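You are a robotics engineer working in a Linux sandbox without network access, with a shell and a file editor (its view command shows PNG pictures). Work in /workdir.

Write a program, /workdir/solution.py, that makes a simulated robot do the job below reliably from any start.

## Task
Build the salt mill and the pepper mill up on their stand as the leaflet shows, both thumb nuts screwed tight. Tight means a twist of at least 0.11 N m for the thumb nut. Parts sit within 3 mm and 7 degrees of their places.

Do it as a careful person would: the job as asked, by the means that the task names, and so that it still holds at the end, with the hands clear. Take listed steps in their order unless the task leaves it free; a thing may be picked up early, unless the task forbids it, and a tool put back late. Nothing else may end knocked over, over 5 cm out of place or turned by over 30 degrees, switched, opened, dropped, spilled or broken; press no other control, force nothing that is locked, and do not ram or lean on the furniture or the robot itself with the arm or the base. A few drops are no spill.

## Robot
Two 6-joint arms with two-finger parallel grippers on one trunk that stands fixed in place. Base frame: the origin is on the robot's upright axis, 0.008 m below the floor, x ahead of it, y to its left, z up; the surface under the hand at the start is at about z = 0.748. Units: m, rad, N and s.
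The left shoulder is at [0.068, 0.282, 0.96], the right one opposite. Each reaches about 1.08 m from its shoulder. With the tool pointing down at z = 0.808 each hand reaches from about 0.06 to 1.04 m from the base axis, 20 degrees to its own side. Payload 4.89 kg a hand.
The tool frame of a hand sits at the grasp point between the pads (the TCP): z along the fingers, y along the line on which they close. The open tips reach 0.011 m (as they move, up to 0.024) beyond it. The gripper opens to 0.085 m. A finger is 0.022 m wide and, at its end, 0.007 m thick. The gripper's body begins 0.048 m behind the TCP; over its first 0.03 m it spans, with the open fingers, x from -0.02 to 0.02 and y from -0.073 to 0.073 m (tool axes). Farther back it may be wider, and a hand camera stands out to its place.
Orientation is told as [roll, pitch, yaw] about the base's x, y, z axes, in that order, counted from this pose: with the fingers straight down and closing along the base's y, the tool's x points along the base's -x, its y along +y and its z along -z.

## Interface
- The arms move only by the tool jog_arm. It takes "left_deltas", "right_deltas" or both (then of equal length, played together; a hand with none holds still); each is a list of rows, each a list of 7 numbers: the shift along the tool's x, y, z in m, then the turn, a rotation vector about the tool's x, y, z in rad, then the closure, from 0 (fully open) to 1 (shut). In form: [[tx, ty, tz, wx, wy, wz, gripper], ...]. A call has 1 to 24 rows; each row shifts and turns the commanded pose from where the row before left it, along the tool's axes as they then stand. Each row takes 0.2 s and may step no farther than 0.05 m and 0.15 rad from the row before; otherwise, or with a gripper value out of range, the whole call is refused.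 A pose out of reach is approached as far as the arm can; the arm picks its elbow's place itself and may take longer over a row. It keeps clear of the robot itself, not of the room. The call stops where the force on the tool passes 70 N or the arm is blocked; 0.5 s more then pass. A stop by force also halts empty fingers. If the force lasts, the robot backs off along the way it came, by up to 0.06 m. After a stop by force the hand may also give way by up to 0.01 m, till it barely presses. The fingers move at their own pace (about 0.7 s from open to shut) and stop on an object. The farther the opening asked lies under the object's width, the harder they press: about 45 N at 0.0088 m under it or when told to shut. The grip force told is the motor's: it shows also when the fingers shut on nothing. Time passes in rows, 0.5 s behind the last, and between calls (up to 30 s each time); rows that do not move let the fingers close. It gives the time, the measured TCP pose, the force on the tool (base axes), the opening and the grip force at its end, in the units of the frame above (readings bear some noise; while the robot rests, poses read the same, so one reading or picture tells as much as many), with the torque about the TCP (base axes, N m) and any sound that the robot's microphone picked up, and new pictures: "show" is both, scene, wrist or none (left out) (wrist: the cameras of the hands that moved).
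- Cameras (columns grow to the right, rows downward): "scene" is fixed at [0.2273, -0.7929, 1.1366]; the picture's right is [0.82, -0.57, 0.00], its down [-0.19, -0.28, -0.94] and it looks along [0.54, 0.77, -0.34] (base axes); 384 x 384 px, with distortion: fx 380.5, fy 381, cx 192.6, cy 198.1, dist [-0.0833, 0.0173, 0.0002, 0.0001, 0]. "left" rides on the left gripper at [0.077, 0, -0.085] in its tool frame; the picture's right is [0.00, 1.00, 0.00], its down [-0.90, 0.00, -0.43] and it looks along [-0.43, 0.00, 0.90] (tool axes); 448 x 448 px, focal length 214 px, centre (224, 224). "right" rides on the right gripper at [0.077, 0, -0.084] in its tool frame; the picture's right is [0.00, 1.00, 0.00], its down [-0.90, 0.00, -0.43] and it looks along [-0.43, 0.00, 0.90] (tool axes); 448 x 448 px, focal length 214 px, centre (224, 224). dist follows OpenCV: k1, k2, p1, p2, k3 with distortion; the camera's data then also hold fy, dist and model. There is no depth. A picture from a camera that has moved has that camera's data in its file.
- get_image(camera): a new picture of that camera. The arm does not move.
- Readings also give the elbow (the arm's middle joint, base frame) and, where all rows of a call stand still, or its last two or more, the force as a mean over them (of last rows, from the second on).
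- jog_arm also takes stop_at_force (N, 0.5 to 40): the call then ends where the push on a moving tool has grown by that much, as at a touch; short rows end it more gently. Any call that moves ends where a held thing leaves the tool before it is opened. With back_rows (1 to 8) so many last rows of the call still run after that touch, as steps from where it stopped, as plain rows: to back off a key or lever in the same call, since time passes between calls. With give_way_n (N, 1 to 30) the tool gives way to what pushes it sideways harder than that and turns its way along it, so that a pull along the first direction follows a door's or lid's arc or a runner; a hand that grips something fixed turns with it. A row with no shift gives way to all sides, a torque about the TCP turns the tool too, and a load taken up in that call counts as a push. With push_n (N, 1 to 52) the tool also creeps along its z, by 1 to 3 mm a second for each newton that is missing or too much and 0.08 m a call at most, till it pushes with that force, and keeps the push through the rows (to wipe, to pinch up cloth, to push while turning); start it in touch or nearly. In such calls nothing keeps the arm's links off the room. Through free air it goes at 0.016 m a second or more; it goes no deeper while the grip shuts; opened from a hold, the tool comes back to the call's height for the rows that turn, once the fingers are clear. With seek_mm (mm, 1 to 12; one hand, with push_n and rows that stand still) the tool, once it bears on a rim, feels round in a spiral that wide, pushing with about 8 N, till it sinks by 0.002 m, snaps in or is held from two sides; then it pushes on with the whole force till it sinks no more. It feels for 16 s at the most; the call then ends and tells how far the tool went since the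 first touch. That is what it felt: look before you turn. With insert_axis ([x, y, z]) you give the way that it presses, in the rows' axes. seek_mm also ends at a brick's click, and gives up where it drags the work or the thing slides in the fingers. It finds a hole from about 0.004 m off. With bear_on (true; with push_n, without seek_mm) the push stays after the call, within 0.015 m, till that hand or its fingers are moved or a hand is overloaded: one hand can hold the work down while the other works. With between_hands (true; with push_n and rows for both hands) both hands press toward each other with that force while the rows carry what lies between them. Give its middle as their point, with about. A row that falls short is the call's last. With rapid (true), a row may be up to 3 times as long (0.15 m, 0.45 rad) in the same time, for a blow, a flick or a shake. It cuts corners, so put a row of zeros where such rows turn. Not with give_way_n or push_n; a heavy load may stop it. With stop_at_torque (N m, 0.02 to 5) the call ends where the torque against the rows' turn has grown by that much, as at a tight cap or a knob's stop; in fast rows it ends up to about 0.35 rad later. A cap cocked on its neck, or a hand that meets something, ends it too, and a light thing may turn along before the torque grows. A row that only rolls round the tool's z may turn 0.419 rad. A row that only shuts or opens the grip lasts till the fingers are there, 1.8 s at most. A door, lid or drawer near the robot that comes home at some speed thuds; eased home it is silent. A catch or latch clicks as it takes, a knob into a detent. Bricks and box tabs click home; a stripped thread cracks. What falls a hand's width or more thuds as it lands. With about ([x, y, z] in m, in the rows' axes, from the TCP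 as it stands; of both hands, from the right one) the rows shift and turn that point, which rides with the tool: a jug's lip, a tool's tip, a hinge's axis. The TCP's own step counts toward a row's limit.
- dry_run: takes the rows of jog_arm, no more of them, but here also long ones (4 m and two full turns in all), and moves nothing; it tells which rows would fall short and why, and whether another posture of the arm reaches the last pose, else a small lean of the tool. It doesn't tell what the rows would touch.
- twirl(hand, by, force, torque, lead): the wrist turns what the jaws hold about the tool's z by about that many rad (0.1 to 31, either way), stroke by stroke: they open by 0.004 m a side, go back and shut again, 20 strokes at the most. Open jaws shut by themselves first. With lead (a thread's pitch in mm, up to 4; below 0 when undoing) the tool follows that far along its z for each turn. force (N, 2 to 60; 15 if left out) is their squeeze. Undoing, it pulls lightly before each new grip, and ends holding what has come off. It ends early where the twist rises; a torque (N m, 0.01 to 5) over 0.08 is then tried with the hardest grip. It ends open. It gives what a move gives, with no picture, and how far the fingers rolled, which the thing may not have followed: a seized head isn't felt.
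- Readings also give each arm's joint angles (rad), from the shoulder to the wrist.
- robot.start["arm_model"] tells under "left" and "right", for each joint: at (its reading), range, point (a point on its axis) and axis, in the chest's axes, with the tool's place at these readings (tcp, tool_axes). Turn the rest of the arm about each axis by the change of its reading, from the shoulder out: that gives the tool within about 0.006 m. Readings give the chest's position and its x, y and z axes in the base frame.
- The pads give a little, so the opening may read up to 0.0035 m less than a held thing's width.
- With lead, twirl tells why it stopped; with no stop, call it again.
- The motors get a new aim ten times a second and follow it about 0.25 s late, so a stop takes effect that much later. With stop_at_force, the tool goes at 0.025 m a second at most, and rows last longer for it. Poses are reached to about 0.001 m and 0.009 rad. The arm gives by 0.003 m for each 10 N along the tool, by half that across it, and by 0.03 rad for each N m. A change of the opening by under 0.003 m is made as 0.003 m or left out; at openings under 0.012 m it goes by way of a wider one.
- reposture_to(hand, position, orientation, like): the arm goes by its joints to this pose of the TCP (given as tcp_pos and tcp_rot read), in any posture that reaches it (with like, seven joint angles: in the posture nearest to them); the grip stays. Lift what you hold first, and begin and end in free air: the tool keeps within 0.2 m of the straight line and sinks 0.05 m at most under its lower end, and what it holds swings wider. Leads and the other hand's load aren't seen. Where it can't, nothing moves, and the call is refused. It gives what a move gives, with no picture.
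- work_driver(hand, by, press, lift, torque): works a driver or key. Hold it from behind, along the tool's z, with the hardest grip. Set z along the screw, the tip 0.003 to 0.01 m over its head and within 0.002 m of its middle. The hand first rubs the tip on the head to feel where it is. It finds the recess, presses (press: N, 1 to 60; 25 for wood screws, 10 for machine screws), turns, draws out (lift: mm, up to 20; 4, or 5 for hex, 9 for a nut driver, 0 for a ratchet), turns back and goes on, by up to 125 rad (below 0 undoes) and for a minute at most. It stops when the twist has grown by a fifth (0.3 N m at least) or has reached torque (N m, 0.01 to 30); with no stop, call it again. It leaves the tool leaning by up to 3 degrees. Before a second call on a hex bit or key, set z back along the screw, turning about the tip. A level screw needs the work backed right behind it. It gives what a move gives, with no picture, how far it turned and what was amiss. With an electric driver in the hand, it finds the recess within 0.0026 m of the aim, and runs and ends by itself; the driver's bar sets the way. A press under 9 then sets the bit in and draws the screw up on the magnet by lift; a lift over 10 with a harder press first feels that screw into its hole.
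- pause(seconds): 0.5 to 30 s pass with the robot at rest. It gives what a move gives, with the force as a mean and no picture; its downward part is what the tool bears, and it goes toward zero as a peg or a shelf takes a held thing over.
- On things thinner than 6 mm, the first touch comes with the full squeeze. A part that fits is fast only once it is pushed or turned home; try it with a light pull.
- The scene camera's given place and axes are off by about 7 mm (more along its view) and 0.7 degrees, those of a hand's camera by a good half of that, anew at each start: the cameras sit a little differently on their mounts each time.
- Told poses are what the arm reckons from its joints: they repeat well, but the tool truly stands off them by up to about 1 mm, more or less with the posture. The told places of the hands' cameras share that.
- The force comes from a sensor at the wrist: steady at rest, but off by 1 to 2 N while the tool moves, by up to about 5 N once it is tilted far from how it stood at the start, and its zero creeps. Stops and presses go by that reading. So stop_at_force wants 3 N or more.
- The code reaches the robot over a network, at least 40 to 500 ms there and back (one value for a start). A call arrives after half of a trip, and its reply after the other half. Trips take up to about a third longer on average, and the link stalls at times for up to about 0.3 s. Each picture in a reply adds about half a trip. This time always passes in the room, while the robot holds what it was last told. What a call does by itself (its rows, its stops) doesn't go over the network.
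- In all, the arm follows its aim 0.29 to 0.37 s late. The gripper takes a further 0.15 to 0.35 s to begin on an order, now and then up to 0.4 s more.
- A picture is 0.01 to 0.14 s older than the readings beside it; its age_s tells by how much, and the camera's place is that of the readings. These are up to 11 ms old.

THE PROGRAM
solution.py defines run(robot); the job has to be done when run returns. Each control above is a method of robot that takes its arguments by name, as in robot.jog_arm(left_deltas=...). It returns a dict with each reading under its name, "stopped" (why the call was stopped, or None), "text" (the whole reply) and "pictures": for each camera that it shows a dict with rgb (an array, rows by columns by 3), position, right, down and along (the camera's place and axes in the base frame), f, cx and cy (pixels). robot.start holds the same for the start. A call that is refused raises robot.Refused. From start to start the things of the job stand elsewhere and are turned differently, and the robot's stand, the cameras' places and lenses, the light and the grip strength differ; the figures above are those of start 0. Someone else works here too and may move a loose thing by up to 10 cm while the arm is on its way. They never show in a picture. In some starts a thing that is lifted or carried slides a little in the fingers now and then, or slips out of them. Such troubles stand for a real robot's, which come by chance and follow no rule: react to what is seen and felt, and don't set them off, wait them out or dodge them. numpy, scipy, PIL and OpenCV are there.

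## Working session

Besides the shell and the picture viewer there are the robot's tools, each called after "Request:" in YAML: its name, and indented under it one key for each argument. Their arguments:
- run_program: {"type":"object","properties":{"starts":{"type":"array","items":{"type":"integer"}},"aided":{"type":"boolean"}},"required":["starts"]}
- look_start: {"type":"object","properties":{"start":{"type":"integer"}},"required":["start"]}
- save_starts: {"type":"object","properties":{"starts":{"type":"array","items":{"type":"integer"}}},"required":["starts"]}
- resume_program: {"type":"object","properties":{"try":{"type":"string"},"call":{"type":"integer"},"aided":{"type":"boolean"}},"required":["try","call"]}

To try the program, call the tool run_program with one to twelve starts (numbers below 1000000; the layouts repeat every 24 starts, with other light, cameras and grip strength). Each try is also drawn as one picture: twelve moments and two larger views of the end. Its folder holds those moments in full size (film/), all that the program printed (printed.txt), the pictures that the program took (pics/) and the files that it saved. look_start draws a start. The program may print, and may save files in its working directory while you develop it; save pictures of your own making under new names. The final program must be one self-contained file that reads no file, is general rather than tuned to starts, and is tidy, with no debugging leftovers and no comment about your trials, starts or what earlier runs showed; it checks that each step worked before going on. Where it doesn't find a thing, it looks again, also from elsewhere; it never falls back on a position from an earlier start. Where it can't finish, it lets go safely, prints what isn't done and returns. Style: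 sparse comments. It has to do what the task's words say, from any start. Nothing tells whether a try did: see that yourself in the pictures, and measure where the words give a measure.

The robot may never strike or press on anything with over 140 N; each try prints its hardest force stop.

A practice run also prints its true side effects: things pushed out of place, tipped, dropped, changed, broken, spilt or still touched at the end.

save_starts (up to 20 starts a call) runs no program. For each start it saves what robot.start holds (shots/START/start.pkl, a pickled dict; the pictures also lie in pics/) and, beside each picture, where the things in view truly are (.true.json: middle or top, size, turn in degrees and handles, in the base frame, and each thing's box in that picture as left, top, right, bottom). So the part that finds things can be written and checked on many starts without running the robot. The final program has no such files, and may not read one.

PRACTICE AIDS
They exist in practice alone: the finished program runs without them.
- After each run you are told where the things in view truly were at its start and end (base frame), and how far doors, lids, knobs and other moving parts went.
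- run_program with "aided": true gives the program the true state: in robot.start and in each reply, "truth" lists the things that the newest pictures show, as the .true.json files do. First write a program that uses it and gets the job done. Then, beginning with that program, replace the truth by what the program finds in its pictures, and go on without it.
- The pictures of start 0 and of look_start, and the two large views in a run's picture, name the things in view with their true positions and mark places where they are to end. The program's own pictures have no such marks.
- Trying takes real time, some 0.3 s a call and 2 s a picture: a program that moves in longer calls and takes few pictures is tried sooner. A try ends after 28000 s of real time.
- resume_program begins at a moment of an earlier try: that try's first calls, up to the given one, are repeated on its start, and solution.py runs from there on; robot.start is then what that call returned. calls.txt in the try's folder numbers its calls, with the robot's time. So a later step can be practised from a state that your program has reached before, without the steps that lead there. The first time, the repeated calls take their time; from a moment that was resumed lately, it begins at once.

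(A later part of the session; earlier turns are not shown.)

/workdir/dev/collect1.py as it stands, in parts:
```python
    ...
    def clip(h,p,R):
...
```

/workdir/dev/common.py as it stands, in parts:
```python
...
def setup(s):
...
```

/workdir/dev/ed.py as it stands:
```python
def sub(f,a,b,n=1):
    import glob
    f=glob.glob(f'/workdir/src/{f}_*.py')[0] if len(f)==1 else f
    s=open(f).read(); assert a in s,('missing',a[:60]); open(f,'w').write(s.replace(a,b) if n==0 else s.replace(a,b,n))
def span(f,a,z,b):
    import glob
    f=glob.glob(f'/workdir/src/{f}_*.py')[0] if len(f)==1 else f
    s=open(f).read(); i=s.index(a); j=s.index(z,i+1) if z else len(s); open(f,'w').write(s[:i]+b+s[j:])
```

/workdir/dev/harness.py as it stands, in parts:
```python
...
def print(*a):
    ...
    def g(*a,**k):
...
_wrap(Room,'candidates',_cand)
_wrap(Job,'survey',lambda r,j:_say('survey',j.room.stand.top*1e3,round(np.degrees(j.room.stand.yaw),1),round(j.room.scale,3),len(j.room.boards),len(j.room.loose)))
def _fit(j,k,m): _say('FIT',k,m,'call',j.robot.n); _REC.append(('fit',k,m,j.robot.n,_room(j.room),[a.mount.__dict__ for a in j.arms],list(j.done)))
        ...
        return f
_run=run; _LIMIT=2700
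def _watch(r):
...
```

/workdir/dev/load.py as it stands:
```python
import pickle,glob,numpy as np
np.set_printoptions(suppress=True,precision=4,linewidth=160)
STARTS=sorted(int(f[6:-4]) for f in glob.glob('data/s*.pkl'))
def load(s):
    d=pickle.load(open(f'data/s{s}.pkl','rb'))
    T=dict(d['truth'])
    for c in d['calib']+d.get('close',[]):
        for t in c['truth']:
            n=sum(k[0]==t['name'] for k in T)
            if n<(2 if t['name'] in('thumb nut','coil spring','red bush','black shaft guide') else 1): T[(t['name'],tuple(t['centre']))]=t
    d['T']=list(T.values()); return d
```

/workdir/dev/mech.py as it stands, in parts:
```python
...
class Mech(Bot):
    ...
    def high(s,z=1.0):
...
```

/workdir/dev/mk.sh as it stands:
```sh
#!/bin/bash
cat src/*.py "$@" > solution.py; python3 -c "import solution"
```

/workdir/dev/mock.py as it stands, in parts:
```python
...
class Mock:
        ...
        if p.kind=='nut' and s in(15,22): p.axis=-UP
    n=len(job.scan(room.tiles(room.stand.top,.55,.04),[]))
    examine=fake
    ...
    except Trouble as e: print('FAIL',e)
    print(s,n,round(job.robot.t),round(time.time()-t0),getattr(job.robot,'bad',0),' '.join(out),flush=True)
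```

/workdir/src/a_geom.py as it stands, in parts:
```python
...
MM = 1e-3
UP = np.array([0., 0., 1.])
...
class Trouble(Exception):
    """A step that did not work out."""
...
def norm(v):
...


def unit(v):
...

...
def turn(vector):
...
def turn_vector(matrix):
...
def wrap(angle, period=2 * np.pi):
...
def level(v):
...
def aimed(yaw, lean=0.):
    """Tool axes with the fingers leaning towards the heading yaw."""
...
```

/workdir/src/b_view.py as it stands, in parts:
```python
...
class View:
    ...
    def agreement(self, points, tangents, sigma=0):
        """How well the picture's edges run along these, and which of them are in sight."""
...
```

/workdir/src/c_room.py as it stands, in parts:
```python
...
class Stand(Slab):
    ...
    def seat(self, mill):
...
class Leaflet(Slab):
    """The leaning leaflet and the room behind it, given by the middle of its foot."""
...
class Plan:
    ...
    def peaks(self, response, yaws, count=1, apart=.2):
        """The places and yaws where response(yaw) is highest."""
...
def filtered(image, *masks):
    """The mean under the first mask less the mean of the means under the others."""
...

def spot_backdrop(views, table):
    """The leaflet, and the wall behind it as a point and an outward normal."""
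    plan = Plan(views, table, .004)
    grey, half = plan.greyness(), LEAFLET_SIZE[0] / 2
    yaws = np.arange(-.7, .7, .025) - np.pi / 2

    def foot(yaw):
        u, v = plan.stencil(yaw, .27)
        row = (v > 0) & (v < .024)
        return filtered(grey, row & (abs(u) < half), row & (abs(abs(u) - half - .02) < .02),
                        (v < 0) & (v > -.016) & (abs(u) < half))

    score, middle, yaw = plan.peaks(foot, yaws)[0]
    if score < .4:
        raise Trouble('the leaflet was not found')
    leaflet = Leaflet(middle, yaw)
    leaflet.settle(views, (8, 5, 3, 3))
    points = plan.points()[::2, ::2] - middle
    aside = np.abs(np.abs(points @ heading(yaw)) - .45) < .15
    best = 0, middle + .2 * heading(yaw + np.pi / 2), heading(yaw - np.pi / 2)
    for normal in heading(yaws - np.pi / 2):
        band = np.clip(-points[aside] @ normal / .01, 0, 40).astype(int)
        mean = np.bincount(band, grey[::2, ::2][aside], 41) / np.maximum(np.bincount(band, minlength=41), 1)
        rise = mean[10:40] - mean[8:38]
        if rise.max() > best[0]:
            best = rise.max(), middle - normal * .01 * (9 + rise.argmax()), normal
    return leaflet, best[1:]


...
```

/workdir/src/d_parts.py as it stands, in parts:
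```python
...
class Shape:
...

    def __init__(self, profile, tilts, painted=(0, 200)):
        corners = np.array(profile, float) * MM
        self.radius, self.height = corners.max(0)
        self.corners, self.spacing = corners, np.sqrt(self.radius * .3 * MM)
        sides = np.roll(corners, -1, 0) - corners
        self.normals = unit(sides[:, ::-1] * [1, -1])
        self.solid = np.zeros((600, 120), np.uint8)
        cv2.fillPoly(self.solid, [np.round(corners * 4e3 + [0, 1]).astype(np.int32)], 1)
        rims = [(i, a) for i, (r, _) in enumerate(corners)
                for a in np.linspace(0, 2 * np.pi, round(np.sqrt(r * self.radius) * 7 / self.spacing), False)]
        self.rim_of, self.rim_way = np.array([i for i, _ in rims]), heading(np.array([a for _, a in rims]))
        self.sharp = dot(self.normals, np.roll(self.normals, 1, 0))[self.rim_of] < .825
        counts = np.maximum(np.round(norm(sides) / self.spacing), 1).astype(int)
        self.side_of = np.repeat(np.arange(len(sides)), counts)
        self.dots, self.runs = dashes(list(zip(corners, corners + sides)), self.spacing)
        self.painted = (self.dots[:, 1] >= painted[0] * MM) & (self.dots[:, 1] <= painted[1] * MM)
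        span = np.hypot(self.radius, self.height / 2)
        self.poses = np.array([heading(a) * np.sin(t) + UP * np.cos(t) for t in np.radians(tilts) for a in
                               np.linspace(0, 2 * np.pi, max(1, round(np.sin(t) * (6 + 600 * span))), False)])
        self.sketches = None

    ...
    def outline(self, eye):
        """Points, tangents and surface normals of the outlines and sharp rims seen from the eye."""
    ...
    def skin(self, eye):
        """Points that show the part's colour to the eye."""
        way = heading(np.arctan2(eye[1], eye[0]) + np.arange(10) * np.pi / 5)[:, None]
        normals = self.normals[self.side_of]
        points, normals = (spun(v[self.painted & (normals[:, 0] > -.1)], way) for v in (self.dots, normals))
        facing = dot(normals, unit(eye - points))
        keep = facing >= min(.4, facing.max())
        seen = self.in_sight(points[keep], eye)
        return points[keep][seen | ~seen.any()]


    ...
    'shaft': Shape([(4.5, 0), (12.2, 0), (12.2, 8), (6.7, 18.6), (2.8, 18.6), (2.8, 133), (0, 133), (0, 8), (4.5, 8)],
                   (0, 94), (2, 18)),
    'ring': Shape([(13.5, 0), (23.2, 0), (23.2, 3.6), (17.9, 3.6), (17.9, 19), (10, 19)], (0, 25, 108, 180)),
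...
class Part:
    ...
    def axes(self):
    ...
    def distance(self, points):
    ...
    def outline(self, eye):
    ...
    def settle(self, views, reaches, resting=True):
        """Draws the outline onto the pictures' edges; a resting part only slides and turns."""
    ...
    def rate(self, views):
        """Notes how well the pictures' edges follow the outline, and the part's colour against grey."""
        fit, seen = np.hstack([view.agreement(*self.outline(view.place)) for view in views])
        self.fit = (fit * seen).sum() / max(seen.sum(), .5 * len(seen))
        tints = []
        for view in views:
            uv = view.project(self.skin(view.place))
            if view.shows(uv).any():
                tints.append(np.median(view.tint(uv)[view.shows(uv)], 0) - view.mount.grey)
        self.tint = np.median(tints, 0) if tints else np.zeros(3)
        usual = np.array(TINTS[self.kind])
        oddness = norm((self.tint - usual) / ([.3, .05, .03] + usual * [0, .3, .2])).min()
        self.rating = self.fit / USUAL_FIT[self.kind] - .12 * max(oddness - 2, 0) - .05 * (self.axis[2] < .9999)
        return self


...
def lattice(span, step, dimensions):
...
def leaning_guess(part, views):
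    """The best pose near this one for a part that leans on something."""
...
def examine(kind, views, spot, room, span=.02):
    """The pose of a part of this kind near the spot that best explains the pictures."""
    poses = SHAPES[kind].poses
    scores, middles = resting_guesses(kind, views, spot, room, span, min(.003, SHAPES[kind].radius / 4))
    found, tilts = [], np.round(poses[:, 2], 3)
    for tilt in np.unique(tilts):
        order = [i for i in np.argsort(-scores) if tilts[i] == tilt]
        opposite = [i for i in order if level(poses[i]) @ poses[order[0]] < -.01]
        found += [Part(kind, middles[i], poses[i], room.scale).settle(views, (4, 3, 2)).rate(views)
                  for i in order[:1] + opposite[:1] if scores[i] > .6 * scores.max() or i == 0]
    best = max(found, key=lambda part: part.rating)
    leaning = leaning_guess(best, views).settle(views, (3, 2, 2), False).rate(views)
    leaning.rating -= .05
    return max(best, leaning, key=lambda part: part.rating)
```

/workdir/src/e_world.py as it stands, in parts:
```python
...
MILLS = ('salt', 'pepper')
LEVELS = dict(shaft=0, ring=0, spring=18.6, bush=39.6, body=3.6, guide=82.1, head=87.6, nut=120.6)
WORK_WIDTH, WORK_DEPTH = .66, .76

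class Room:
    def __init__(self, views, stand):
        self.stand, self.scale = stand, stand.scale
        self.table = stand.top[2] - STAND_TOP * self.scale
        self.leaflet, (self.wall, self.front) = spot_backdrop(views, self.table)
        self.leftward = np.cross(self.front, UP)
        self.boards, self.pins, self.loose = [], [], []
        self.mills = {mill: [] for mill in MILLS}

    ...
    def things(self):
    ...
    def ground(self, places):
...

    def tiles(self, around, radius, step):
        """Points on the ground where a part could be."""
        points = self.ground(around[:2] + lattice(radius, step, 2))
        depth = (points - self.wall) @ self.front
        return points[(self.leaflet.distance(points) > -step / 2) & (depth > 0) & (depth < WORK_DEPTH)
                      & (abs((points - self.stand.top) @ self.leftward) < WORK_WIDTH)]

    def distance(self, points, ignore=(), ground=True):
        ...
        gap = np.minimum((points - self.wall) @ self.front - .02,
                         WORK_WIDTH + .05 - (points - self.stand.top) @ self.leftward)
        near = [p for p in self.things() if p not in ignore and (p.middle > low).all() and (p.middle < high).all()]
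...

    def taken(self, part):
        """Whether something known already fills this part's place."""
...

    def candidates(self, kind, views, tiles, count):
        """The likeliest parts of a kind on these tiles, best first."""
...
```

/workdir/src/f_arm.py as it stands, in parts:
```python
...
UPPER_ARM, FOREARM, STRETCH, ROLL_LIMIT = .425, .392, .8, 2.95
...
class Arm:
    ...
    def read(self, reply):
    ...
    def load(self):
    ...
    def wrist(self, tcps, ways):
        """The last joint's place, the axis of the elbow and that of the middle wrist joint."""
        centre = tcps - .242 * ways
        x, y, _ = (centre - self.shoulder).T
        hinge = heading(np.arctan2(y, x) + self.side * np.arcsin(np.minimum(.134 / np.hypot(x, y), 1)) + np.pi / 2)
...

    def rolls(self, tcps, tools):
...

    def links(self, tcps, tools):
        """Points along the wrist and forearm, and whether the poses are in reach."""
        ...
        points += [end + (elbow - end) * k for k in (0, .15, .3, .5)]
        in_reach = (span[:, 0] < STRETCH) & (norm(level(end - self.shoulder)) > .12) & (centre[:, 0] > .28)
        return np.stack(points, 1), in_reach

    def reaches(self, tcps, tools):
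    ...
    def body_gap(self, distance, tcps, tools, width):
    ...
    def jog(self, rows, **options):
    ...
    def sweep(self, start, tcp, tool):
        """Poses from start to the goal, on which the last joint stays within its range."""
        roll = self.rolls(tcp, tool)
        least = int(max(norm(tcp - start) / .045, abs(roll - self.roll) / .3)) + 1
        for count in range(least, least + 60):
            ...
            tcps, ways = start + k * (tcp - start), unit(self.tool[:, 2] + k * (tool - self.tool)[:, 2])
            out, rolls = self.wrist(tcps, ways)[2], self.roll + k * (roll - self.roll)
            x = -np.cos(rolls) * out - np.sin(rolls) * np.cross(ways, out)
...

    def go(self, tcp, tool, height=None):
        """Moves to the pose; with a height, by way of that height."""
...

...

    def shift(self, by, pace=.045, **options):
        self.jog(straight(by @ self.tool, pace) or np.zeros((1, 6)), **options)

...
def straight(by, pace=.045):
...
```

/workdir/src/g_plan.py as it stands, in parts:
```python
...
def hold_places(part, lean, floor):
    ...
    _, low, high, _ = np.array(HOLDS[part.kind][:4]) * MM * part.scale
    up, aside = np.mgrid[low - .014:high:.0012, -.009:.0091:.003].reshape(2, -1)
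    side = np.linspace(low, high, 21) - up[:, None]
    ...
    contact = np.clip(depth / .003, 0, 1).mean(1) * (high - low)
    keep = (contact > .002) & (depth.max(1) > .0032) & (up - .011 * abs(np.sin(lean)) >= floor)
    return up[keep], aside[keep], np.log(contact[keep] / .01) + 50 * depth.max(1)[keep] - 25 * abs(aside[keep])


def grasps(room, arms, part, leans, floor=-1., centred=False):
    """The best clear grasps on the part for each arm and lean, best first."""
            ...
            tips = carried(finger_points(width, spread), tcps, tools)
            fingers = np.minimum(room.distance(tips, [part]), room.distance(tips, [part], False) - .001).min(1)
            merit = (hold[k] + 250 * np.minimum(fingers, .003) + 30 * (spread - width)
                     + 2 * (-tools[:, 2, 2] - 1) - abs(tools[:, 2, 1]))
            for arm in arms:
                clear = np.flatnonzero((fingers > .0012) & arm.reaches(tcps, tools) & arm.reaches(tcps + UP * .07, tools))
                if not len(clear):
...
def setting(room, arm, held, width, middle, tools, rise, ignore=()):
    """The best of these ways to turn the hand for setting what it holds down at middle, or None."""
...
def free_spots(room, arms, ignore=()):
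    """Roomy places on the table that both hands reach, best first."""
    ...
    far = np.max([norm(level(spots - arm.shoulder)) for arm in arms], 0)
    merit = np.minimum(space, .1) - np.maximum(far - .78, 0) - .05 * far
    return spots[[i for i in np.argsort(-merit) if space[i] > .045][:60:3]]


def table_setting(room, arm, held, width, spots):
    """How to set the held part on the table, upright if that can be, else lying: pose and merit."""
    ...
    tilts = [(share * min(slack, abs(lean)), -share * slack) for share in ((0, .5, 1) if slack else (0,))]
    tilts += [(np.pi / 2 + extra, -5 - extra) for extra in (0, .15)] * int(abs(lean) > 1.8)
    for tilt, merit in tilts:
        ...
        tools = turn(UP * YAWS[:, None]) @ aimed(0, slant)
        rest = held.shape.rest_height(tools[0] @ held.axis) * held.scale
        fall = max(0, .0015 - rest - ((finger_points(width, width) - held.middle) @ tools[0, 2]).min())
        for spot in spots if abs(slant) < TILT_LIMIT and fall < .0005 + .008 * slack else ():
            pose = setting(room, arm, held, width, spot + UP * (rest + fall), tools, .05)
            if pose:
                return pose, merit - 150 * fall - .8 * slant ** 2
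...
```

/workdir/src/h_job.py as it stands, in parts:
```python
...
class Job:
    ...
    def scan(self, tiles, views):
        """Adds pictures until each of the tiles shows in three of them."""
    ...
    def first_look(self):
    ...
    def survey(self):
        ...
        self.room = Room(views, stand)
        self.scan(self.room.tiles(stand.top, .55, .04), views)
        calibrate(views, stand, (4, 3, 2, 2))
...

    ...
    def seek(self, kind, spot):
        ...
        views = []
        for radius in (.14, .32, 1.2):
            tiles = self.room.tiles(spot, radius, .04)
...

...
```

```bash
cd /workdir && export OMP_NUM_THREADS=1 && cat > dev/q.py <<'E'
exec(open('dev/mock.py').read().split("for s in map(int")[0])
for s,k in ((22,'shaft'),(19,'shaft'),(15,'shaft'),(16,'spring'),(1,'spring')):
    room,start=pickle.load(open(f'data/room{s}.pk','rb')); job=Job(Mock(start))
    for p in room.loose:
        if p.kind==k: print(s,p.middle,p.axis,round(p.rating,2),room.leaflet.distance(p.middle).round(3),[(g.arm.name[0],g.lean) for g in grasps(room,job.arms,p,(0,.2,.45,.8,-.8,-.95))][::3])
E
python3 dev/q.py
```

```text
22 [0.89 0.14 0.83] [-0.  0.  1.] 0.9 0.112 [('l', 0), ('l', 0.2), ('l', 0.45), ('l', 0.2), ('l', 0), ('l', 0.45), ('l', 0.8), ('l', -0.8), ('l', -0.8), ('r', -0.8), ('l', 0.8), ('l', -0.8), ('l', -0.8), ('l', -0.95), ('r', -0.8), ('r', -0.95), ('l', -0.95), ('r', -0.95), ('r', 0.45)]
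22 [ 0.9  -0.23  0.75] [ 0.2   0.98 -0.07] 0.78 -0.002 []
19 [0.86 0.18 0.82] [-0. -0.  1.] 0.91 0.13 [('l', 0), ('l', 0.2), ('l', 0), ('l', 0), ('l', 0.2), ('l', 0.45), ('l', 0.8), ('l', -0.8), ('r', 0.8), ('r', -0.8), ('l', 0.8), ('l', -0.8), ('l', -0.95), ('r', 0.8), ('r', -0.95), ('r', -0.8), ('l', -0.95), ('l', -0.95), ('r', -0.95), ('r', 0.45)]
19 [ 0.95 -0.18  0.75] [0.01 1.   0.02] 0.74 -0.0 []
15 [0.7  0.33 0.81] [-0. -0.  1.] 0.87 0.11 [('l', 0), ('l', 0.2), ('l', 0), ('l', 0.45), ('l', 0.2), ('r', 0.45), ('l', 0.45), ('r', 0.45), ('l', -0.8), ('l', 0.8), ('r', 0.8), ('r', -0.8), ('l', -0.8), ('l', 0.8), ('l', 0.8), ('r', 0.8), ('r', -0.8), ('r', -0.95), ('l', -0.95), ('r', -0.95)]
15 [1.02 0.72 0.72] [ 0.05 -1.    0.01] 0.78 0.37 []
16 [0.58 0.01 0.76] [ 0.05 -0.09  0.99] 0.86 0.282 [('r', 0), ('r', 0.2), ('l', 0), ('l', 0), ('r', 0), ('r', 0.2), ('l', 0), ('l', 0.2), ('r', 0.2), ('r', 0.45), ('r', 0.45), ('r', 0.45), ('r', -0.8), ('r', -0.8), ('r', -0.8), ('l', -0.8), ('r', -0.95), ('r', -0.8), ('r', -0.8), ('r', -0.8), ('l', -0.95), ('l', -0.8), ('r', -0.95), ('l', -0.95)]
16 [ 0.52 -0.26  0.75] [-0.97  0.25  0.  ] 0.82 0.294 []
1 [0.53 0.36 0.75] [ 0. -0.  1.] 1.1 0.278 [('l', 0), ('l', 0), ('l', 0.2), ('l', 0.2), ('l', 0.45), ('l', 0.45), ('l', 0.45), ('r', 0.2), ('l', 0.8), ('l', -0.8), ('l', 0.8), ('l', -0.8), ('l', -0.8), ('r', 0.45), ('l', -0.95), ('r', 0.8), ('r', 0.45), ('r', 0.8), ('l', -0.95), ('l', -0.95), ('r', -0.8), ('r', -0.95)]
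1 [0.57 0.06 0.76] [0.09 0.96 0.27] 0.85 0.225 []
```

```bash
cd /workdir && export OMP_NUM_THREADS=1 && PYTHONPATH=dev python3 - <<'E'
from ed import *
span('f',"    def go(self","    def shift(",'''    def over(self, tcp, tool, height):
        """Where a climb from the pose to this height ends, drawn in as far as the reach demands."""
        top = np.r_[tcp[:2], max(tcp[2], height)]
        tops = top + np.arange(0, .05, .005)[:, None] * unit(level(self.shoulder - tcp))
        return tops[self.links(tops, tool[None], .01)[1].argmax()] if height > tcp[2] else top

    def go(self, tcp, tool, height=0.):
        """Moves to the pose by way of this height."""
        def climb(low, high):
            first = (high - low) * UP if norm(level(high - low)) < MM else UP * min(.07, high[2] - low[2])
            return [first, high - low - first]

        start, end = self.over(self.tcp, self.tool, height), self.over(tcp, tool, height)
        tcps, tools = self.sweep(start, end, tool)
        back = tools[:-1].swapaxes(1, 2)
        rows = [row for leg in climb(self.tcp, start) for row in straight(leg @ self.tool)]
        rows += [*np.c_[(back @ np.diff(tcps, axis=0)[..., None])[..., 0], turn_vector(back @ tools[1:])], np.zeros(6)]
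        self.jog(rows + [row for leg in climb(tcp, end)[::-1] for row in straight(-leg @ tool)])

    def travel(self, room, tcp, tool):
        """Moves to the pose on the lowest way that keeps clear of everything."""
        ways = []
        for height in np.arange(min(self.tcp[2], tcp[2]), max(room.table + .42, tcp[2] + .02), .015):
            tcps, tools = self.sweep(self.over(self.tcp, self.tool, height), self.over(tcp, tool, height), tool)
            halfway = (tcps[1:] + tcps[:-1]) / 2, (tools[1:] + tools[:-1]) / 2
            gap = min(self.gap(room, tcps, tools).min(), self.gap(room, *halfway).min())
            ways.append((gap - .01 * (not self.links(tcps, tools, .012)[1].all()), height))
            if ways[-1][0] > .016:
                break
        gap, height = max(ways)
        if gap < 0:
            raise Trouble('there is no clear way for the arm')
        self.go(tcp, tool, height)

''')
sub('f',"def links(self, tcps, tools):","def links(self, tcps, tools, strain=0.):")
sub('f',"(span[:, 0] < STRETCH) & (norm(level(end - self.shoulder)) > .12) & (centre[:, 0] > .28)","(span[:, 0] < STRETCH + strain) & (centre[:, 0] > .3 - strain)")
sub('f',"        centre = tcps - .242 * ways\n","        centre = tcps - .242 * ways\n")
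sub('g',"-.009:.0091:.003]","-.009:.0091:.003 if part.upright else .001]")
sub('g',"depth.max(1) > .0032","depth.max(1) > .0025")
sub('g',"room.distance(tips, [part], False) - .001).min(1)","room.distance(tips, [part], False) - .002).min(1)")
sub('g',"(fingers > .0012)","(fingers > .0004)")
sub('g',"250 * np.minimum(fingers, .003)","np.log(np.clip(fingers, 1e-4, .003) / .003) / 2")
sub('g',"        rest = held.shape","        tools = tools[(tools @ held.axis @ room.front > .85) | (tilt < 1)]\n        rest = held.shape")
sub('d',"        fit, seen = np.hstack([view.agreement(*self.outline(view.place)) for view in views])\n        self.fit = (fit * seen).sum() / max(seen.sum(), .5 * len(seen))\n",
"""        outlines = [self.outline(view.place) for view in views]
        fit, seen = np.hstack([view.agreement(*outline) for view, outline in zip(views, outlines)])
        bulk = (np.vstack([points for points, _ in outlines]) - self.foot) @ self.axis < self.shape.bulk * self.scale
        self.fit = min((fit * seen)[some].sum() / max(seen[some].sum(), .5 * some.sum(), 1) + bonus
                       for some, bonus in ((bulk | True, 0), (bulk, .1)))
""")
sub('d',"painted=(0, 200)):","bulk=200):")
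sub('d',"        self.painted = (self.dots[:, 1] >= painted[0] * MM) & (self.dots[:, 1] <= painted[1] * MM)\n","        self.bulk = bulk * MM\n")
sub('d',"v[self.painted & (normals","v[(self.dots[:, 1] < self.bulk) & (normals")
sub('d',"(0, 94), (2, 18))","(0, 94), 18)")
span('d',"    best = max(found, key=lambda part: part.rating)",None,'''    for part in found:
        part.rating -= .3 * (.5 < part.axis[2] < .9999 and not room.props(part))
    best = max(found, key=lambda part: part.rating)
    if kind == 'shaft' and best.upright or not room.props(best):
        return best
    leaning = leaning_guess(best, views).settle(views, (3, 2, 2), False).rate(views)
    leaning.rating -= .03 if kind in ('guide', 'head') else .12
    return leaning if leaning.rating > best.rating and leaning.axis[2] < .995 else best


''')
span('e',"    def taken(","    def candidates",'''    def props(self, part):
        """Whether there is anything that this part could lean on."""
        hull = part.middle + (part.hull() - part.middle) * 1.15
        return np.ptp(self.ground(hull[:, :2])[:, 2]) > 0 or any(
            thing.distance(hull).min() < 0 for thing in self.things() + self.pins + [self.leaflet]
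            if thing.distance(part.middle) > 0)

    def taken(self, part):
        """Whether something known already fills this part's place."""
        core = part.middle + part.axis * part.height * np.array([[-.4], [0], [.4]])
        pegs = [norm(level(part.middle - self.stand.seat(mill))) < .012 for mill in MILLS]
        fixed = [slab.distance(part.hull()).min() < -.006 for slab in self.boards + [self.stand, self.leaflet]]
        return any(pegs + fixed + [thing.distance(core).min() < .3 * part.radius for thing in self.things()])

''')
sub('e',"WORK_WIDTH, WORK_DEPTH = .66, .76","WORK_WIDTH, WORK_DEPTH = .62, .76")
sub('e',"WORK_WIDTH + .05 -","WORK_WIDTH + .07 -")
sub('e',"(depth > 0) &","(depth > .04) &")
sub('e',"""    def tiles(self, around, radius, step):
        \"\"\"Points on the ground where a part could be.\"\"\"
        points = self.ground(around[:2] + lattice(radius, step, 2))""","""    def tiles(self, around, radius, step):
        \"\"\"Points on the ground where a part could be.\"\"\"
        offsets = lattice(radius, step, 2)
        points = self.ground(around[:2] + offsets[norm(offsets) < radius])""")
sub('h',"self.scan(self.room.tiles(stand.top, .55, .04), views)","tiles = self.room.tiles(stand.top, .53, .04)\n        self.scan(tiles[abs((tiles - stand.top) @ self.room.front) < .3], views)")
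sub('h',"(.14, .32, 1.2)","(.16, .35, 1.2)")
sub('dev/mock.py',"    n=len(job.scan(room.tiles(room.stand.top,.55,.04),[]))","    align_to_fingers=lambda v:0; T=room.tiles(room.stand.top,.53,.04); n=len(job.scan(T[abs((T-room.stand.top)@room.front)<.3],job.first_look()))")
sub('dev/mock.py',"getattr(job.robot,'bad',0)","max(getattr(job.robot,'bad',[0]))")
E
rm data/room*.pk; timeout 500 python3 dev/mock.py 22 0 1 3 9 10 2>&1 | uniq -c | tail -30 & timeout 500 python3 dev/mock.py 11 12 15 16 19 21 2>&1 | uniq -c | tail -30; wait
```

```text
      1 22 25 756 15 (0.81, 0) shaL0.2 shaR0 rinR0.62 rinR0.62 sprR0.45 sprR0.45 busR0.4 busL0.4 bodL0.4 bodR0 guiL0.2 guiR0 heaR0 heaR0.2 nut180R2.2 nut90R-1.2 nutR0 nut180L2.2 nut90L-1.2 nutL0
      1 Traceback (most recent call last):
      1   File "/workdir/dev/mock.py", line 37, in <module>
      1     align_to_fingers=lambda v:0; T=room.tiles(room.stand.top,.53,.04); n=len(job.scan(T[abs((T-room.stand.top)@room.front)<.3],job.first_look()))
      1                                                                              ~~~~~~~~^^^^^^^^^^^^^^^^^^^^^^^^^^^^^^^^^^^^^^^^^^^^^^^^^^^^^^^^^^^
      1   File "<string>", line 1231, in scan
      1   File "<string>", line 1214, in look
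      1   File "<string>", line 1023, in travel
      1 Trouble: there is no clear way for the arm
      1 11 25 794 17 (0.81, 0) shaL0 shaR0 rinR0.62 rinR0.62 sprR0.45 sprR0.45 busL0.4 busR0.4 bod90L2.4 bod90L-2 bod90L0.95 bodL0 bod90L-0.95 bodL0 guiR0 gui43L0.2 guiL0 heaL0 heaL0 nutL0 nutR0
      1 12 26 683 16 (0.81, 0) shaL0 shaR0 rinR0.62 rinR0.62 sprR0.45 sprR0.45 busR0.4 busL0.4 bodL0.2 bodR0 gui43R0.35 guiR0 guiL0 heaR0 heaR0 nutL0 nutR0 nutR0
      1 FAIL the body of the pepper mill could not be fitted
      1 15 23 683 13 (0.81, -1) shaL0 shaL0 rinL0.62 rinL0.62 sprL0.45 sprL0.45 busL0.4 busL0.4 bodL0 bod90R-2 bod90R-2 bod90R-2 bod90R-2 bod90R-2 bod90R-2 bod90R-2 bod90R-2 bod90R-2
      1 FAIL the body of the pepper mill could not be fitted
      1 16 23 738 15 (0.81, 0) shaL0 shaR0 rinR0.62 rinR0.62 sprR0.45 spr90R0.6 sprR0.45 busR0.4 busR0.4 bod90R0.95 bodR0 bod90R-2 bod90R2 bod90R-2 bod90R2 bod90R-2 bod90R2 bod90R-2 bod90R2 bod90R-2
      9 salt spring: no hand can get at the spring
      1 FAIL the spring of the salt mill could not be fitted
      1 19 26 420 15 (0.8, -1) shaL0 shaR0 rinR0.62 rinR0.62
      1 FAIL the body of the salt mill could not be fitted
      1 21 22 673 16 0 shaL0 shaL0.2 rinL0.62 rinL0.62 sprL0.45 sprL0.45 bus90L-0.95 busL0.4 busL0.4 bod90L2 bod90L-2 bod90L2 bod90L-2 bod90L2 bod90L-2 bod90L2 bod90L-2 bod90L2
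```

```bash
cd /workdir && export OMP_NUM_THREADS=1 && PYTHONPATH=dev python3 - <<'E'
from ed import *
span('f',"    def over(self","    def shift(",'''    def over(self, tcp, tool, height, inward):
        """Where a climb from the pose to this height ends, drawn in as far as the reach demands."""
        top = np.r_[tcp[:2], max(tcp[2], height)]
        tops = top + (inward + np.arange(0, .05, .005)[:, None]) * unit(level(self.shoulder * [1, .5, 1] - tcp))
        return tops[self.links(tops, tool[None], .01)[1].argmax()] if height > tcp[2] else top

    def go(self, tcp, tool, height=0., inward=0.):
        """Moves to the pose by way of this height."""
        def climb(low, high):
            first = (high - low) * UP if norm(level(high - low)) < MM else UP * min(.07, high[2] - low[2])
            return [first, high - low - first]

        start, end = self.over(self.tcp, self.tool, height, inward), self.over(tcp, tool, height, inward)
        tcps, tools = self.sweep(start, end, tool)
        back = tools[:-1].swapaxes(1, 2)
        rows = [row for leg in climb(self.tcp, start) for row in straight(leg @ self.tool)]
        rows += [*np.c_[(back @ np.diff(tcps, axis=0)[..., None])[..., 0], turn_vector(back @ tools[1:])], np.zeros(6)]
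        self.jog(rows + [row for leg in climb(tcp, end)[::-1] for row in straight(-leg @ tool)])

    def travel(self, room, tcp, tool):
        """Moves to the pose on the lowest way that keeps clear of everything."""
        heights, ways = np.arange(min(self.tcp[2], tcp[2]), max(room.table + .42, tcp[2] + .02), .015), []
        for way in [(height, inward) for inward in (0, .06, .14) for height in heights]:
            tcps, tools = self.sweep(self.over(self.tcp, self.tool, *way), self.over(tcp, tool, *way), tool)
            halfway = (tcps[1:] + tcps[:-1]) / 2, (tools[1:] + tools[:-1]) / 2
            gap = min(self.gap(room, tcps, tools).min(), self.gap(room, *halfway).min())
            ways.append((gap - .01 * (not self.links(tcps, tools, .012)[1].all()), way))
            if ways[-1][0] > .016 + way[1] / 3:
                break
        gap, way = max(ways)
        if gap < 0:
            raise Trouble('there is no clear way for the arm')
        self.go(tcp, tool, *way)

''')
sub('f',"centre[:, 0] > .3 - strain","centre[:, 0] > .27 - strain")
sub('g',"merit = np.minimum(space, .1) - np.maximum(far - .78, 0) - .05 * far","merit = np.minimum(space, .1) - np.maximum(far - .8, 0) - .3 * np.maximum(.53 - spots[:, 0], 0) - .05 * far")
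sub('g',"        tools = tools[(tools @ held.axis @ room.front > .85) | (tilt < 1)]\n","")
sub('g',"            pose = setting(room, arm, held, width, spot + UP * (rest + fall), tools, .05)\n",
"""            good = tools if tilt < 1 else tools[can_raise(room, arm, spot + UP * rest, tools @ held.axis, held.height)]
            pose = setting(room, arm, held, width, spot + UP * (rest + fall), good, .05) if len(good) else None
""")
sub('g',"def table_setting(",'''def can_raise(room, arm, middle, axes, height):
    """Whether the hand has room to stand up a part that lies along each of these axes."""
    yaws = turn(UP * np.arctan2(axes[:, 1], axes[:, 0])[:, None])
    tcps, able = middle + level(axes) * (height / 2 + .03) + UP * .02, False
    for tools in (yaws @ aimed(np.pi, .6), yaws @ aimed(0, -.95)):
        able |= arm.reaches(tcps, tools) & (arm.body_gap(lambda p: room.distance(p, (), False), tcps, tools, .06) > .01)
    return able & (axes @ room.front > .2)


def table_setting(''')
E
cat > dev/q.py <<'E'
exec(open('dev/mock.py').read().split("for s in map(int")[0])
for s,k in ((19,'spring'),):
    room,start=pickle.load(open(f'data/room{s}.pk','rb')); job=Job(Mock(start))
    for p in room.loose:
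        if p.kind==k and not p.upright: print(s,(p.middle-[0,0,room.table])*1e3,p.axis,room.scale,[b.distance(p.middle) for b in room.boards],[(g.arm.name[0],g.lean,g.held.middle*1e3,table_setting(room,g.arm,g.held,g.width,free_spots(room,job.arms))[1]) for g in grasps(room,job.arms,p,(.6,.7,-.6,-.95))])
E
python3 dev/q.py; timeout 500 python3 dev/mock.py 22 0 1 3 9 10 2>&1 | uniq -c | tail -30 & timeout 500 python3 dev/mock.py 11 15 16 21 2>&1 | uniq -c | tail -30; wait
```

```text
19 [ 896.88 -238.31    6.06] [ 1.   -0.06  0.  ] 1.1218859583133352 [np.float64(0.015617931031844168), np.float64(0.3060684389489557)] []
      1 22 25 753 16 (0.81, 0) shaL0.2 shaR0 rinR0.62 rinR0.62 sprR0.45 sprR0.45 busR0.4 busL0.4 bodL0.4 bodR0 guiL0.2 guiR0 heaR0 heaR0.2 nut180R2.2 nut90R-1.2 nutR0 nut180L2.2 nut90L-1.2 nutL0
      1 Traceback (most recent call last):
      1   File "/workdir/dev/mock.py", line 37, in <module>
      1     align_to_fingers=lambda v:0; T=room.tiles(room.stand.top,.53,.04); n=len(job.scan(T[abs((T-room.stand.top)@room.front)<.3],job.first_look()))
      1                                                                              ~~~~~~~~^^^^^^^^^^^^^^^^^^^^^^^^^^^^^^^^^^^^^^^^^^^^^^^^^^^^^^^^^^^
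      1   File "<string>", line 1240, in scan
      1   File "<string>", line 1223, in look
      1   File "<string>", line 1015, in travel
      1   File "<string>", line 990, in sweep
      1 Trouble: the arm is not in the posture that its moves are planned for
      1 11 25 756 17 (0.81, 0) shaL0 shaR0 rinR0.62 rinR0.62 sprR0.45 sprR0.45 busL0.4 busR0.4 bod90L2.4 bod90L-0.8 bodL0 bod90L0.95 bodL0 guiR0 gui43L0.2 guiL0 heaL0 heaL0 nutL0 nutR0
      1 15 23 795 23 (0.81, -1) shaL0 shaL0 rinL0.62 rinL0.62 sprL0.45 sprL0.45 busL0.4 busL0.4 bodL0 bod90R-2 bod90R0.8 bodR0 guiR0 guiL0 heaL0 heaL0 nut180L2.2 nut90L0.6 nutL0 nut180L2.2 nut90R0.6 nutR0
      1 16 23 797 18 (0.81, 0) shaL0 shaR0 rinR0.62 rinR0.62 sprR0.45 spr90R0.6 sprR0.45 busR0.4 busR0.4 bod90R0.95 bodR0 bod90R-2 bod90R0.8 bodR0 guiL0 guiL0 heaR0 heaL0 nutR0 nutL0 nutL0
      1 21 22 854 27 0 shaL0 shaL0.2 rinL0.62 rinL0.62 sprL0.45 sprL0.45 bus90L-0.95 busL0.4 busL0.4 bod90L2 bod90L0.95 bodL0 bodL0 gui90L2 gui90L-1.2 guiL0 gui90L2 gui90L-1.2 guiL0 heaL0 heaL0 nutR0 nutL0
```

```bash
cd /workdir && export OMP_NUM_THREADS=1 && PYTHONPATH=dev python3 - <<'E'
from ed import *
sub('f',"""        roll = self.rolls(tcp, tool)
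        least = int(max(norm(tcp - start) / .045, abs(roll - self.roll) / .3)) + 1""","""        first, last = self.roll + wrap(self.rolls(start, self.tool) - self.roll), self.rolls(tcp, tool)
        least = int(max(norm(tcp - start) / .045, abs(last - first) / .3)) + 1""")
sub('f',"self.roll + k * (roll - self.roll)","first + k * (last - first)")
sub('g',"int(abs(lean) > 1.8)","int(abs(lean) > 1.1)")
sub('g',"tilts += [(np.pi / 2 + extra, -5 - extra) for extra in (0, .15)]","tilts += [(np.pi / 2, -5)]")
E
cat > dev/q.py <<'E'
exec(open('dev/mock.py').read().split("for s in map(int")[0])
for s in (21,0):
    room,start=pickle.load(open(f'data/room{s}.pk','rb')); print(room.wall,room.front,room.stand.top,room.leaflet.top,[(b.top,b.yaw) for b in room.boards])
    print([(p.middle,round(p.rating,2)) for p in room.loose if p.kind=='guide'],[(t['centre'],t['tilt']) for t in load(s)['T'] if 'guide' in t['name']])
E
python3 dev/q.py; timeout 500 python3 dev/mock.py 0 1 3  2>&1 | uniq -c | tail -30 & timeout 500 python3 dev/mock.py 19 9 10 2>&1 | uniq -c | tail -30; wait
```

```text
[ 1.28 -0.61  0.74] [-1.   0.1  0. ] [0.68 0.08 0.76] [ 1.08 -0.59  0.74] [(array([ 0.68, -0.18,  0.75]), np.float64(1.5765045003132876)), (array([0.68, 0.34, 0.75]), np.float64(1.5788809065734486))]
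[(array([0.64, 0.02, 0.77]), np.float64(0.39)), (array([ 0.87, -0.06,  0.75]), np.float64(0.37))] [([0.534, 0.397, 0.743], 0), ([0.52, 0.066, 0.743], 0)]
[ 1.15 -0.05  0.75] [-0.99 -0.12  0.  ] [ 0.75 -0.1   0.77] [ 0.95 -0.07  0.75] [(array([0.71, 0.15, 0.76]), np.float64(1.7837451989205602)), (array([ 0.8 , -0.35,  0.76]), np.float64(1.6239087494581061))]
[(array([ 0.73, -0.36,  0.77]), np.float64(1.11)), (array([0.56, 0.18, 0.76]), np.float64(1.0))] [([0.556, 0.181, 0.755], 0), ([0.726, -0.359, 0.768], 0)]
      1 0 26 683 22 (0.81, 0) shaR0.2 shaR0 rinR0.62 rinR0.62 sprR0.45 sprR0.45 busR0.4 busR0.4 bodR0 bodR0 guiR0 guiR0 hea26R-0.2 heaR0 heaR0 nutR0 nutR0 nutL0 nutR0
      1 1 25 670 22 0 shaL0 shaL0.2 rinL0.62 rinL0.62 spr90L0.6 sprL0.45 sprL0.55 busL0.4 busL0.4 bodL0 bodR0 guiR0 guiL0 hea18L0 heaL0 heaL0 nutL0 nutL0
      1 3 23 813 21 (0.81, 0) shaL0 shaR0 rinR0.62 rinR0.62 sprR0.45 sprR0.45 busR0.4 busR0.4 bod90L1.7 bod90L-0.8 bodL0 bodR0.2 gui31R0 guiR0 guiL0 hea17R0 heaR0 heaR0 nutR0 nut180R2.2 nut90R-1.2 nutR0
      1 19 26 845 25 (0.81, 0) shaL0 shaR0 rinR0.62 rinR0.62 spr90R-1.7 spr90R0.8 sprR0.45 sprR0.45 busR0.4 bus90R-0.95 busR0.4 bodL0 bodR0 guiL0 gui23R-0.2 guiR0 heaR0 heaR0 nutR0 nutR0 nutL0 nutR0
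      1 9 26 691 21 (0.81, 1) shaL0 shaR0.2 rinR0.62 rinR0.62 sprR0.45 sprL0.45 busL0.4 busL0.4 bodL0.2 bodR0.4 guiL0 gui36R-0.2 guiR0 heaR0 hea20R0 heaR0 nutR0 nutL0
      1 10 24 683 20 (0.81, -1) shaR0.4 shaR0 rinR0.62 rinR0.62 sprR0.45 sprR0.45 busR0.4 busR0.4 bod90L-1.7 bod90L0.8 bodL0 bodL0 guiL0 guiL0 heaR0 hea16R0 heaR0 nutR0 nutR0
```

```bash
cd /workdir && export OMP_NUM_THREADS=1 && PYTHONPATH=dev python3 - <<'E'
from ed import *
sub('c',"def spot_backdrop(views, table):","def spot_backdrop(views, table, stand):")
span('c',"        return filtered(grey, row &","    points = plan.points()[::2","""        return near * filtered(grey, row & (abs(u) < half), row & (abs(abs(u) - half - .02) < .02),
                               (v < 0) & (v > -.016) & (abs(u) < half))

    near = norm(plan.points() - stand.top) < .38
    leaflets = [Leaflet(middle, yaw) for _, middle, yaw in plan.peaks(foot, yaws, 4, .025)]
    for leaflet in leaflets:
        leaflet.settle(views, (8, 5, 3, 3))
    leaflet = max(leaflets, key=lambda leaflet: leaflet.agreement(views))
    if leaflet.agreement(views) < .3:
        raise Trouble('the leaflet was not found')
    middle, yaw = leaflet.top, leaflet.yaw
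""")
sub('e',"spot_backdrop(views, self.table)","spot_backdrop(views, self.table, stand)")
sub('dev/harness.py',"len(j.room.boards),len(j.room.loose)","len(j.room.boards),len(j.room.loose),(j.room.leaflet.top-j.room.stand.top)*1e3,round((j.room.leaflet.top-j.room.wall)@j.room.front,2)")
sub('dev/harness.py',"_LIMIT=2700","_LIMIT=1800")
E
cat > dev/q.py <<'E'
exec(open('dev/common.py').read())
for s in STARTS:
    d,mk,st=setup(s); V=[mk(c) for c in d['survey']]; r=Room(V,st); print(s,r.leaflet.top-st.top,round(r.leaflet.agreement(V),2),round((r.leaflet.top-r.wall)@r.front,2),r.front)
E
python3 dev/q.py; rm data/room21.pk; dev/mk.sh dev/harness.py
```

```text
0 [ 0.2   0.03 -0.02] 0.79 0.2 [-0.99 -0.12  0.  ]
1 [ 0.2  -0.05 -0.02] 0.84 0.23 [-1.    0.07  0.  ]
3 [ 0.18  0.04 -0.02] 0.83 0.21 [-0.97 -0.22  0.  ]
9 [ 0.22  0.05 -0.02] 0.83 0.21 [-0.97 -0.22  0.  ]
10 [ 0.15 -0.06 -0.02] 0.8 0.21 [-0.99  0.12  0.  ]
11 [ 0.2  -0.01 -0.02] 0.76 0.21 [-0.98  0.2   0.  ]
12 [ 0.2   0.01 -0.02] 0.78 0.21 [-1.    0.07  0.  ]
15 [ 0.15 -0.   -0.02] 0.82 0.22 [-1.   -0.07  0.  ]
16 [ 0.17 -0.05 -0.02] 0.8 0.21 [-0.97  0.22  0.  ]
19 [ 0.18  0.02 -0.02] 0.85 0.21 [-1.    0.07  0.  ]
21 [ 0.18  0.03 -0.02] 0.84 0.21 [-1. -0.  0.]
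22 [ 0.13 -0.04 -0.02] 0.79 0.21 [-0.97  0.25  0.  ]
```

Request:
run_program:
  starts: [22]
  aided: true

```text
start 22: the program ran to its end; ended at 1199 s after 527 calls; force stops 0; side effects: none; picture: runs/015_start22/film.png
truly, at the start (base frame, m): slate mill stand middle [0.794, -0.051, 0.757], turned 147.0 degrees; white burr shaft middle [0.889, 0.144, 0.825], turned -105.0 degrees; white burr ring middle [0.71, -0.277, 0.765], turned -31.0 degrees; coil spring middle [0.756, 0.204, 0.766], turned 143.0 degrees; red bush middle [0.863, 0.345, 0.749], turned 71.0 degrees; pale mill body middle [0.984, 0.28, 0.787], turned 118.0 degrees; black shaft guide middle [0.739, 0.274, 0.763], turned -72.0 degrees; pale mill head middle [0.664, -0.45, 0.761], turned 105.0 degrees; grey burr shaft middle [0.768, -0.32, 0.825], turned -105.0 degrees; grey burr ring middle [0.824, 0.179, 0.765], turned 77.0 degrees; coil spring middle [0.713, -0.168, 0.754], turned -76.0 degrees; red bush middle [0.544, -0.016, 0.749], turned -112.0 degrees; dark mill body middle [0.814, -0.445, 0.787], turned 144.0 degrees; black shaft guide middle [0.557, -0.355, 0.763], turned 43.0 degrees; dark mill head middle [0.677, 0.295, 0.761], turned 172.0 degrees; thumb nut middle [0.905, 0.299, 0.753], turned -15.0 degrees
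truly, at the end (base frame, m): slate mill stand middle [0.794, -0.051, 0.757], turned 147.0 degrees; white burr ring middle [0.838, -0.08, 0.772], turned 134.0 degrees; pale mill body middle [0.838, -0.08, 0.81], turned 179.0 degrees; pale mill head middle [0.837, -0.079, 0.872], turned 134.0 degrees; grey burr shaft middle [0.751, -0.023, 0.832], turned -131.0 degrees; grey burr ring middle [0.751, -0.023, 0.772], turned 62.0 degrees; dark mill body middle [0.751, -0.023, 0.81], turned -171.0 degrees; dark mill head middle [0.751, -0.023, 0.872], turned 141.0 degrees; thumb nut middle [0.751, -0.023, 0.899], turned -82.0 degrees; thumb nut middle [0.838, -0.079, 0.898], turned -42.0 degrees; left mill board middle [0.815, 0.174, 0.754], turned -105.0 degrees; mill leaflet middle [1.023, -0.11, 0.876], turned -102.0 degrees; right mill board middle [0.688, -0.31, 0.754], turned -105.0 degrees
851 salt nut: the nut did not go on
1199 Traceback (most recent call last):
  File "solution.py", line 1586, in run
    try: _run(r)
         ~~~~^^^
  File "solution.py", line 1508, in run
    job.build()
    ~~~~~~~~~^^
  File "solution.py", line 1495, in build
    if self.fit(kind, mill):
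       ~~~~~~~~^^^^^^^^^^^^
  File "solution.py", line 1538, in g
    r=f(*a,**k)
  File "solution.py", line 1471, in fit
    self.tighten(arm)
    ~~~~~~~~~~~~^^^^^
  File "solution.py", line 1455, in tighten
    arm.read(self.robot.twirl(hand=arm.name, by=20, force=15, torque=TORQUE, lead=LEAD))
             ~~~~~~~~~~~~~~~~^^^^^^^^^^^^^^^^^^^^^^^^^^^^^^^^^^^^^^^^^^^^^^^^^^^^^^^^^^
  File "solution.py", line 1569, in f
    if time.time()-s.t0>_LIMIT: raise TimeoutError('wall')
                                ^^^^^^^^^^^^^^^^^^^^^^^^^^
TimeoutError: wall
```

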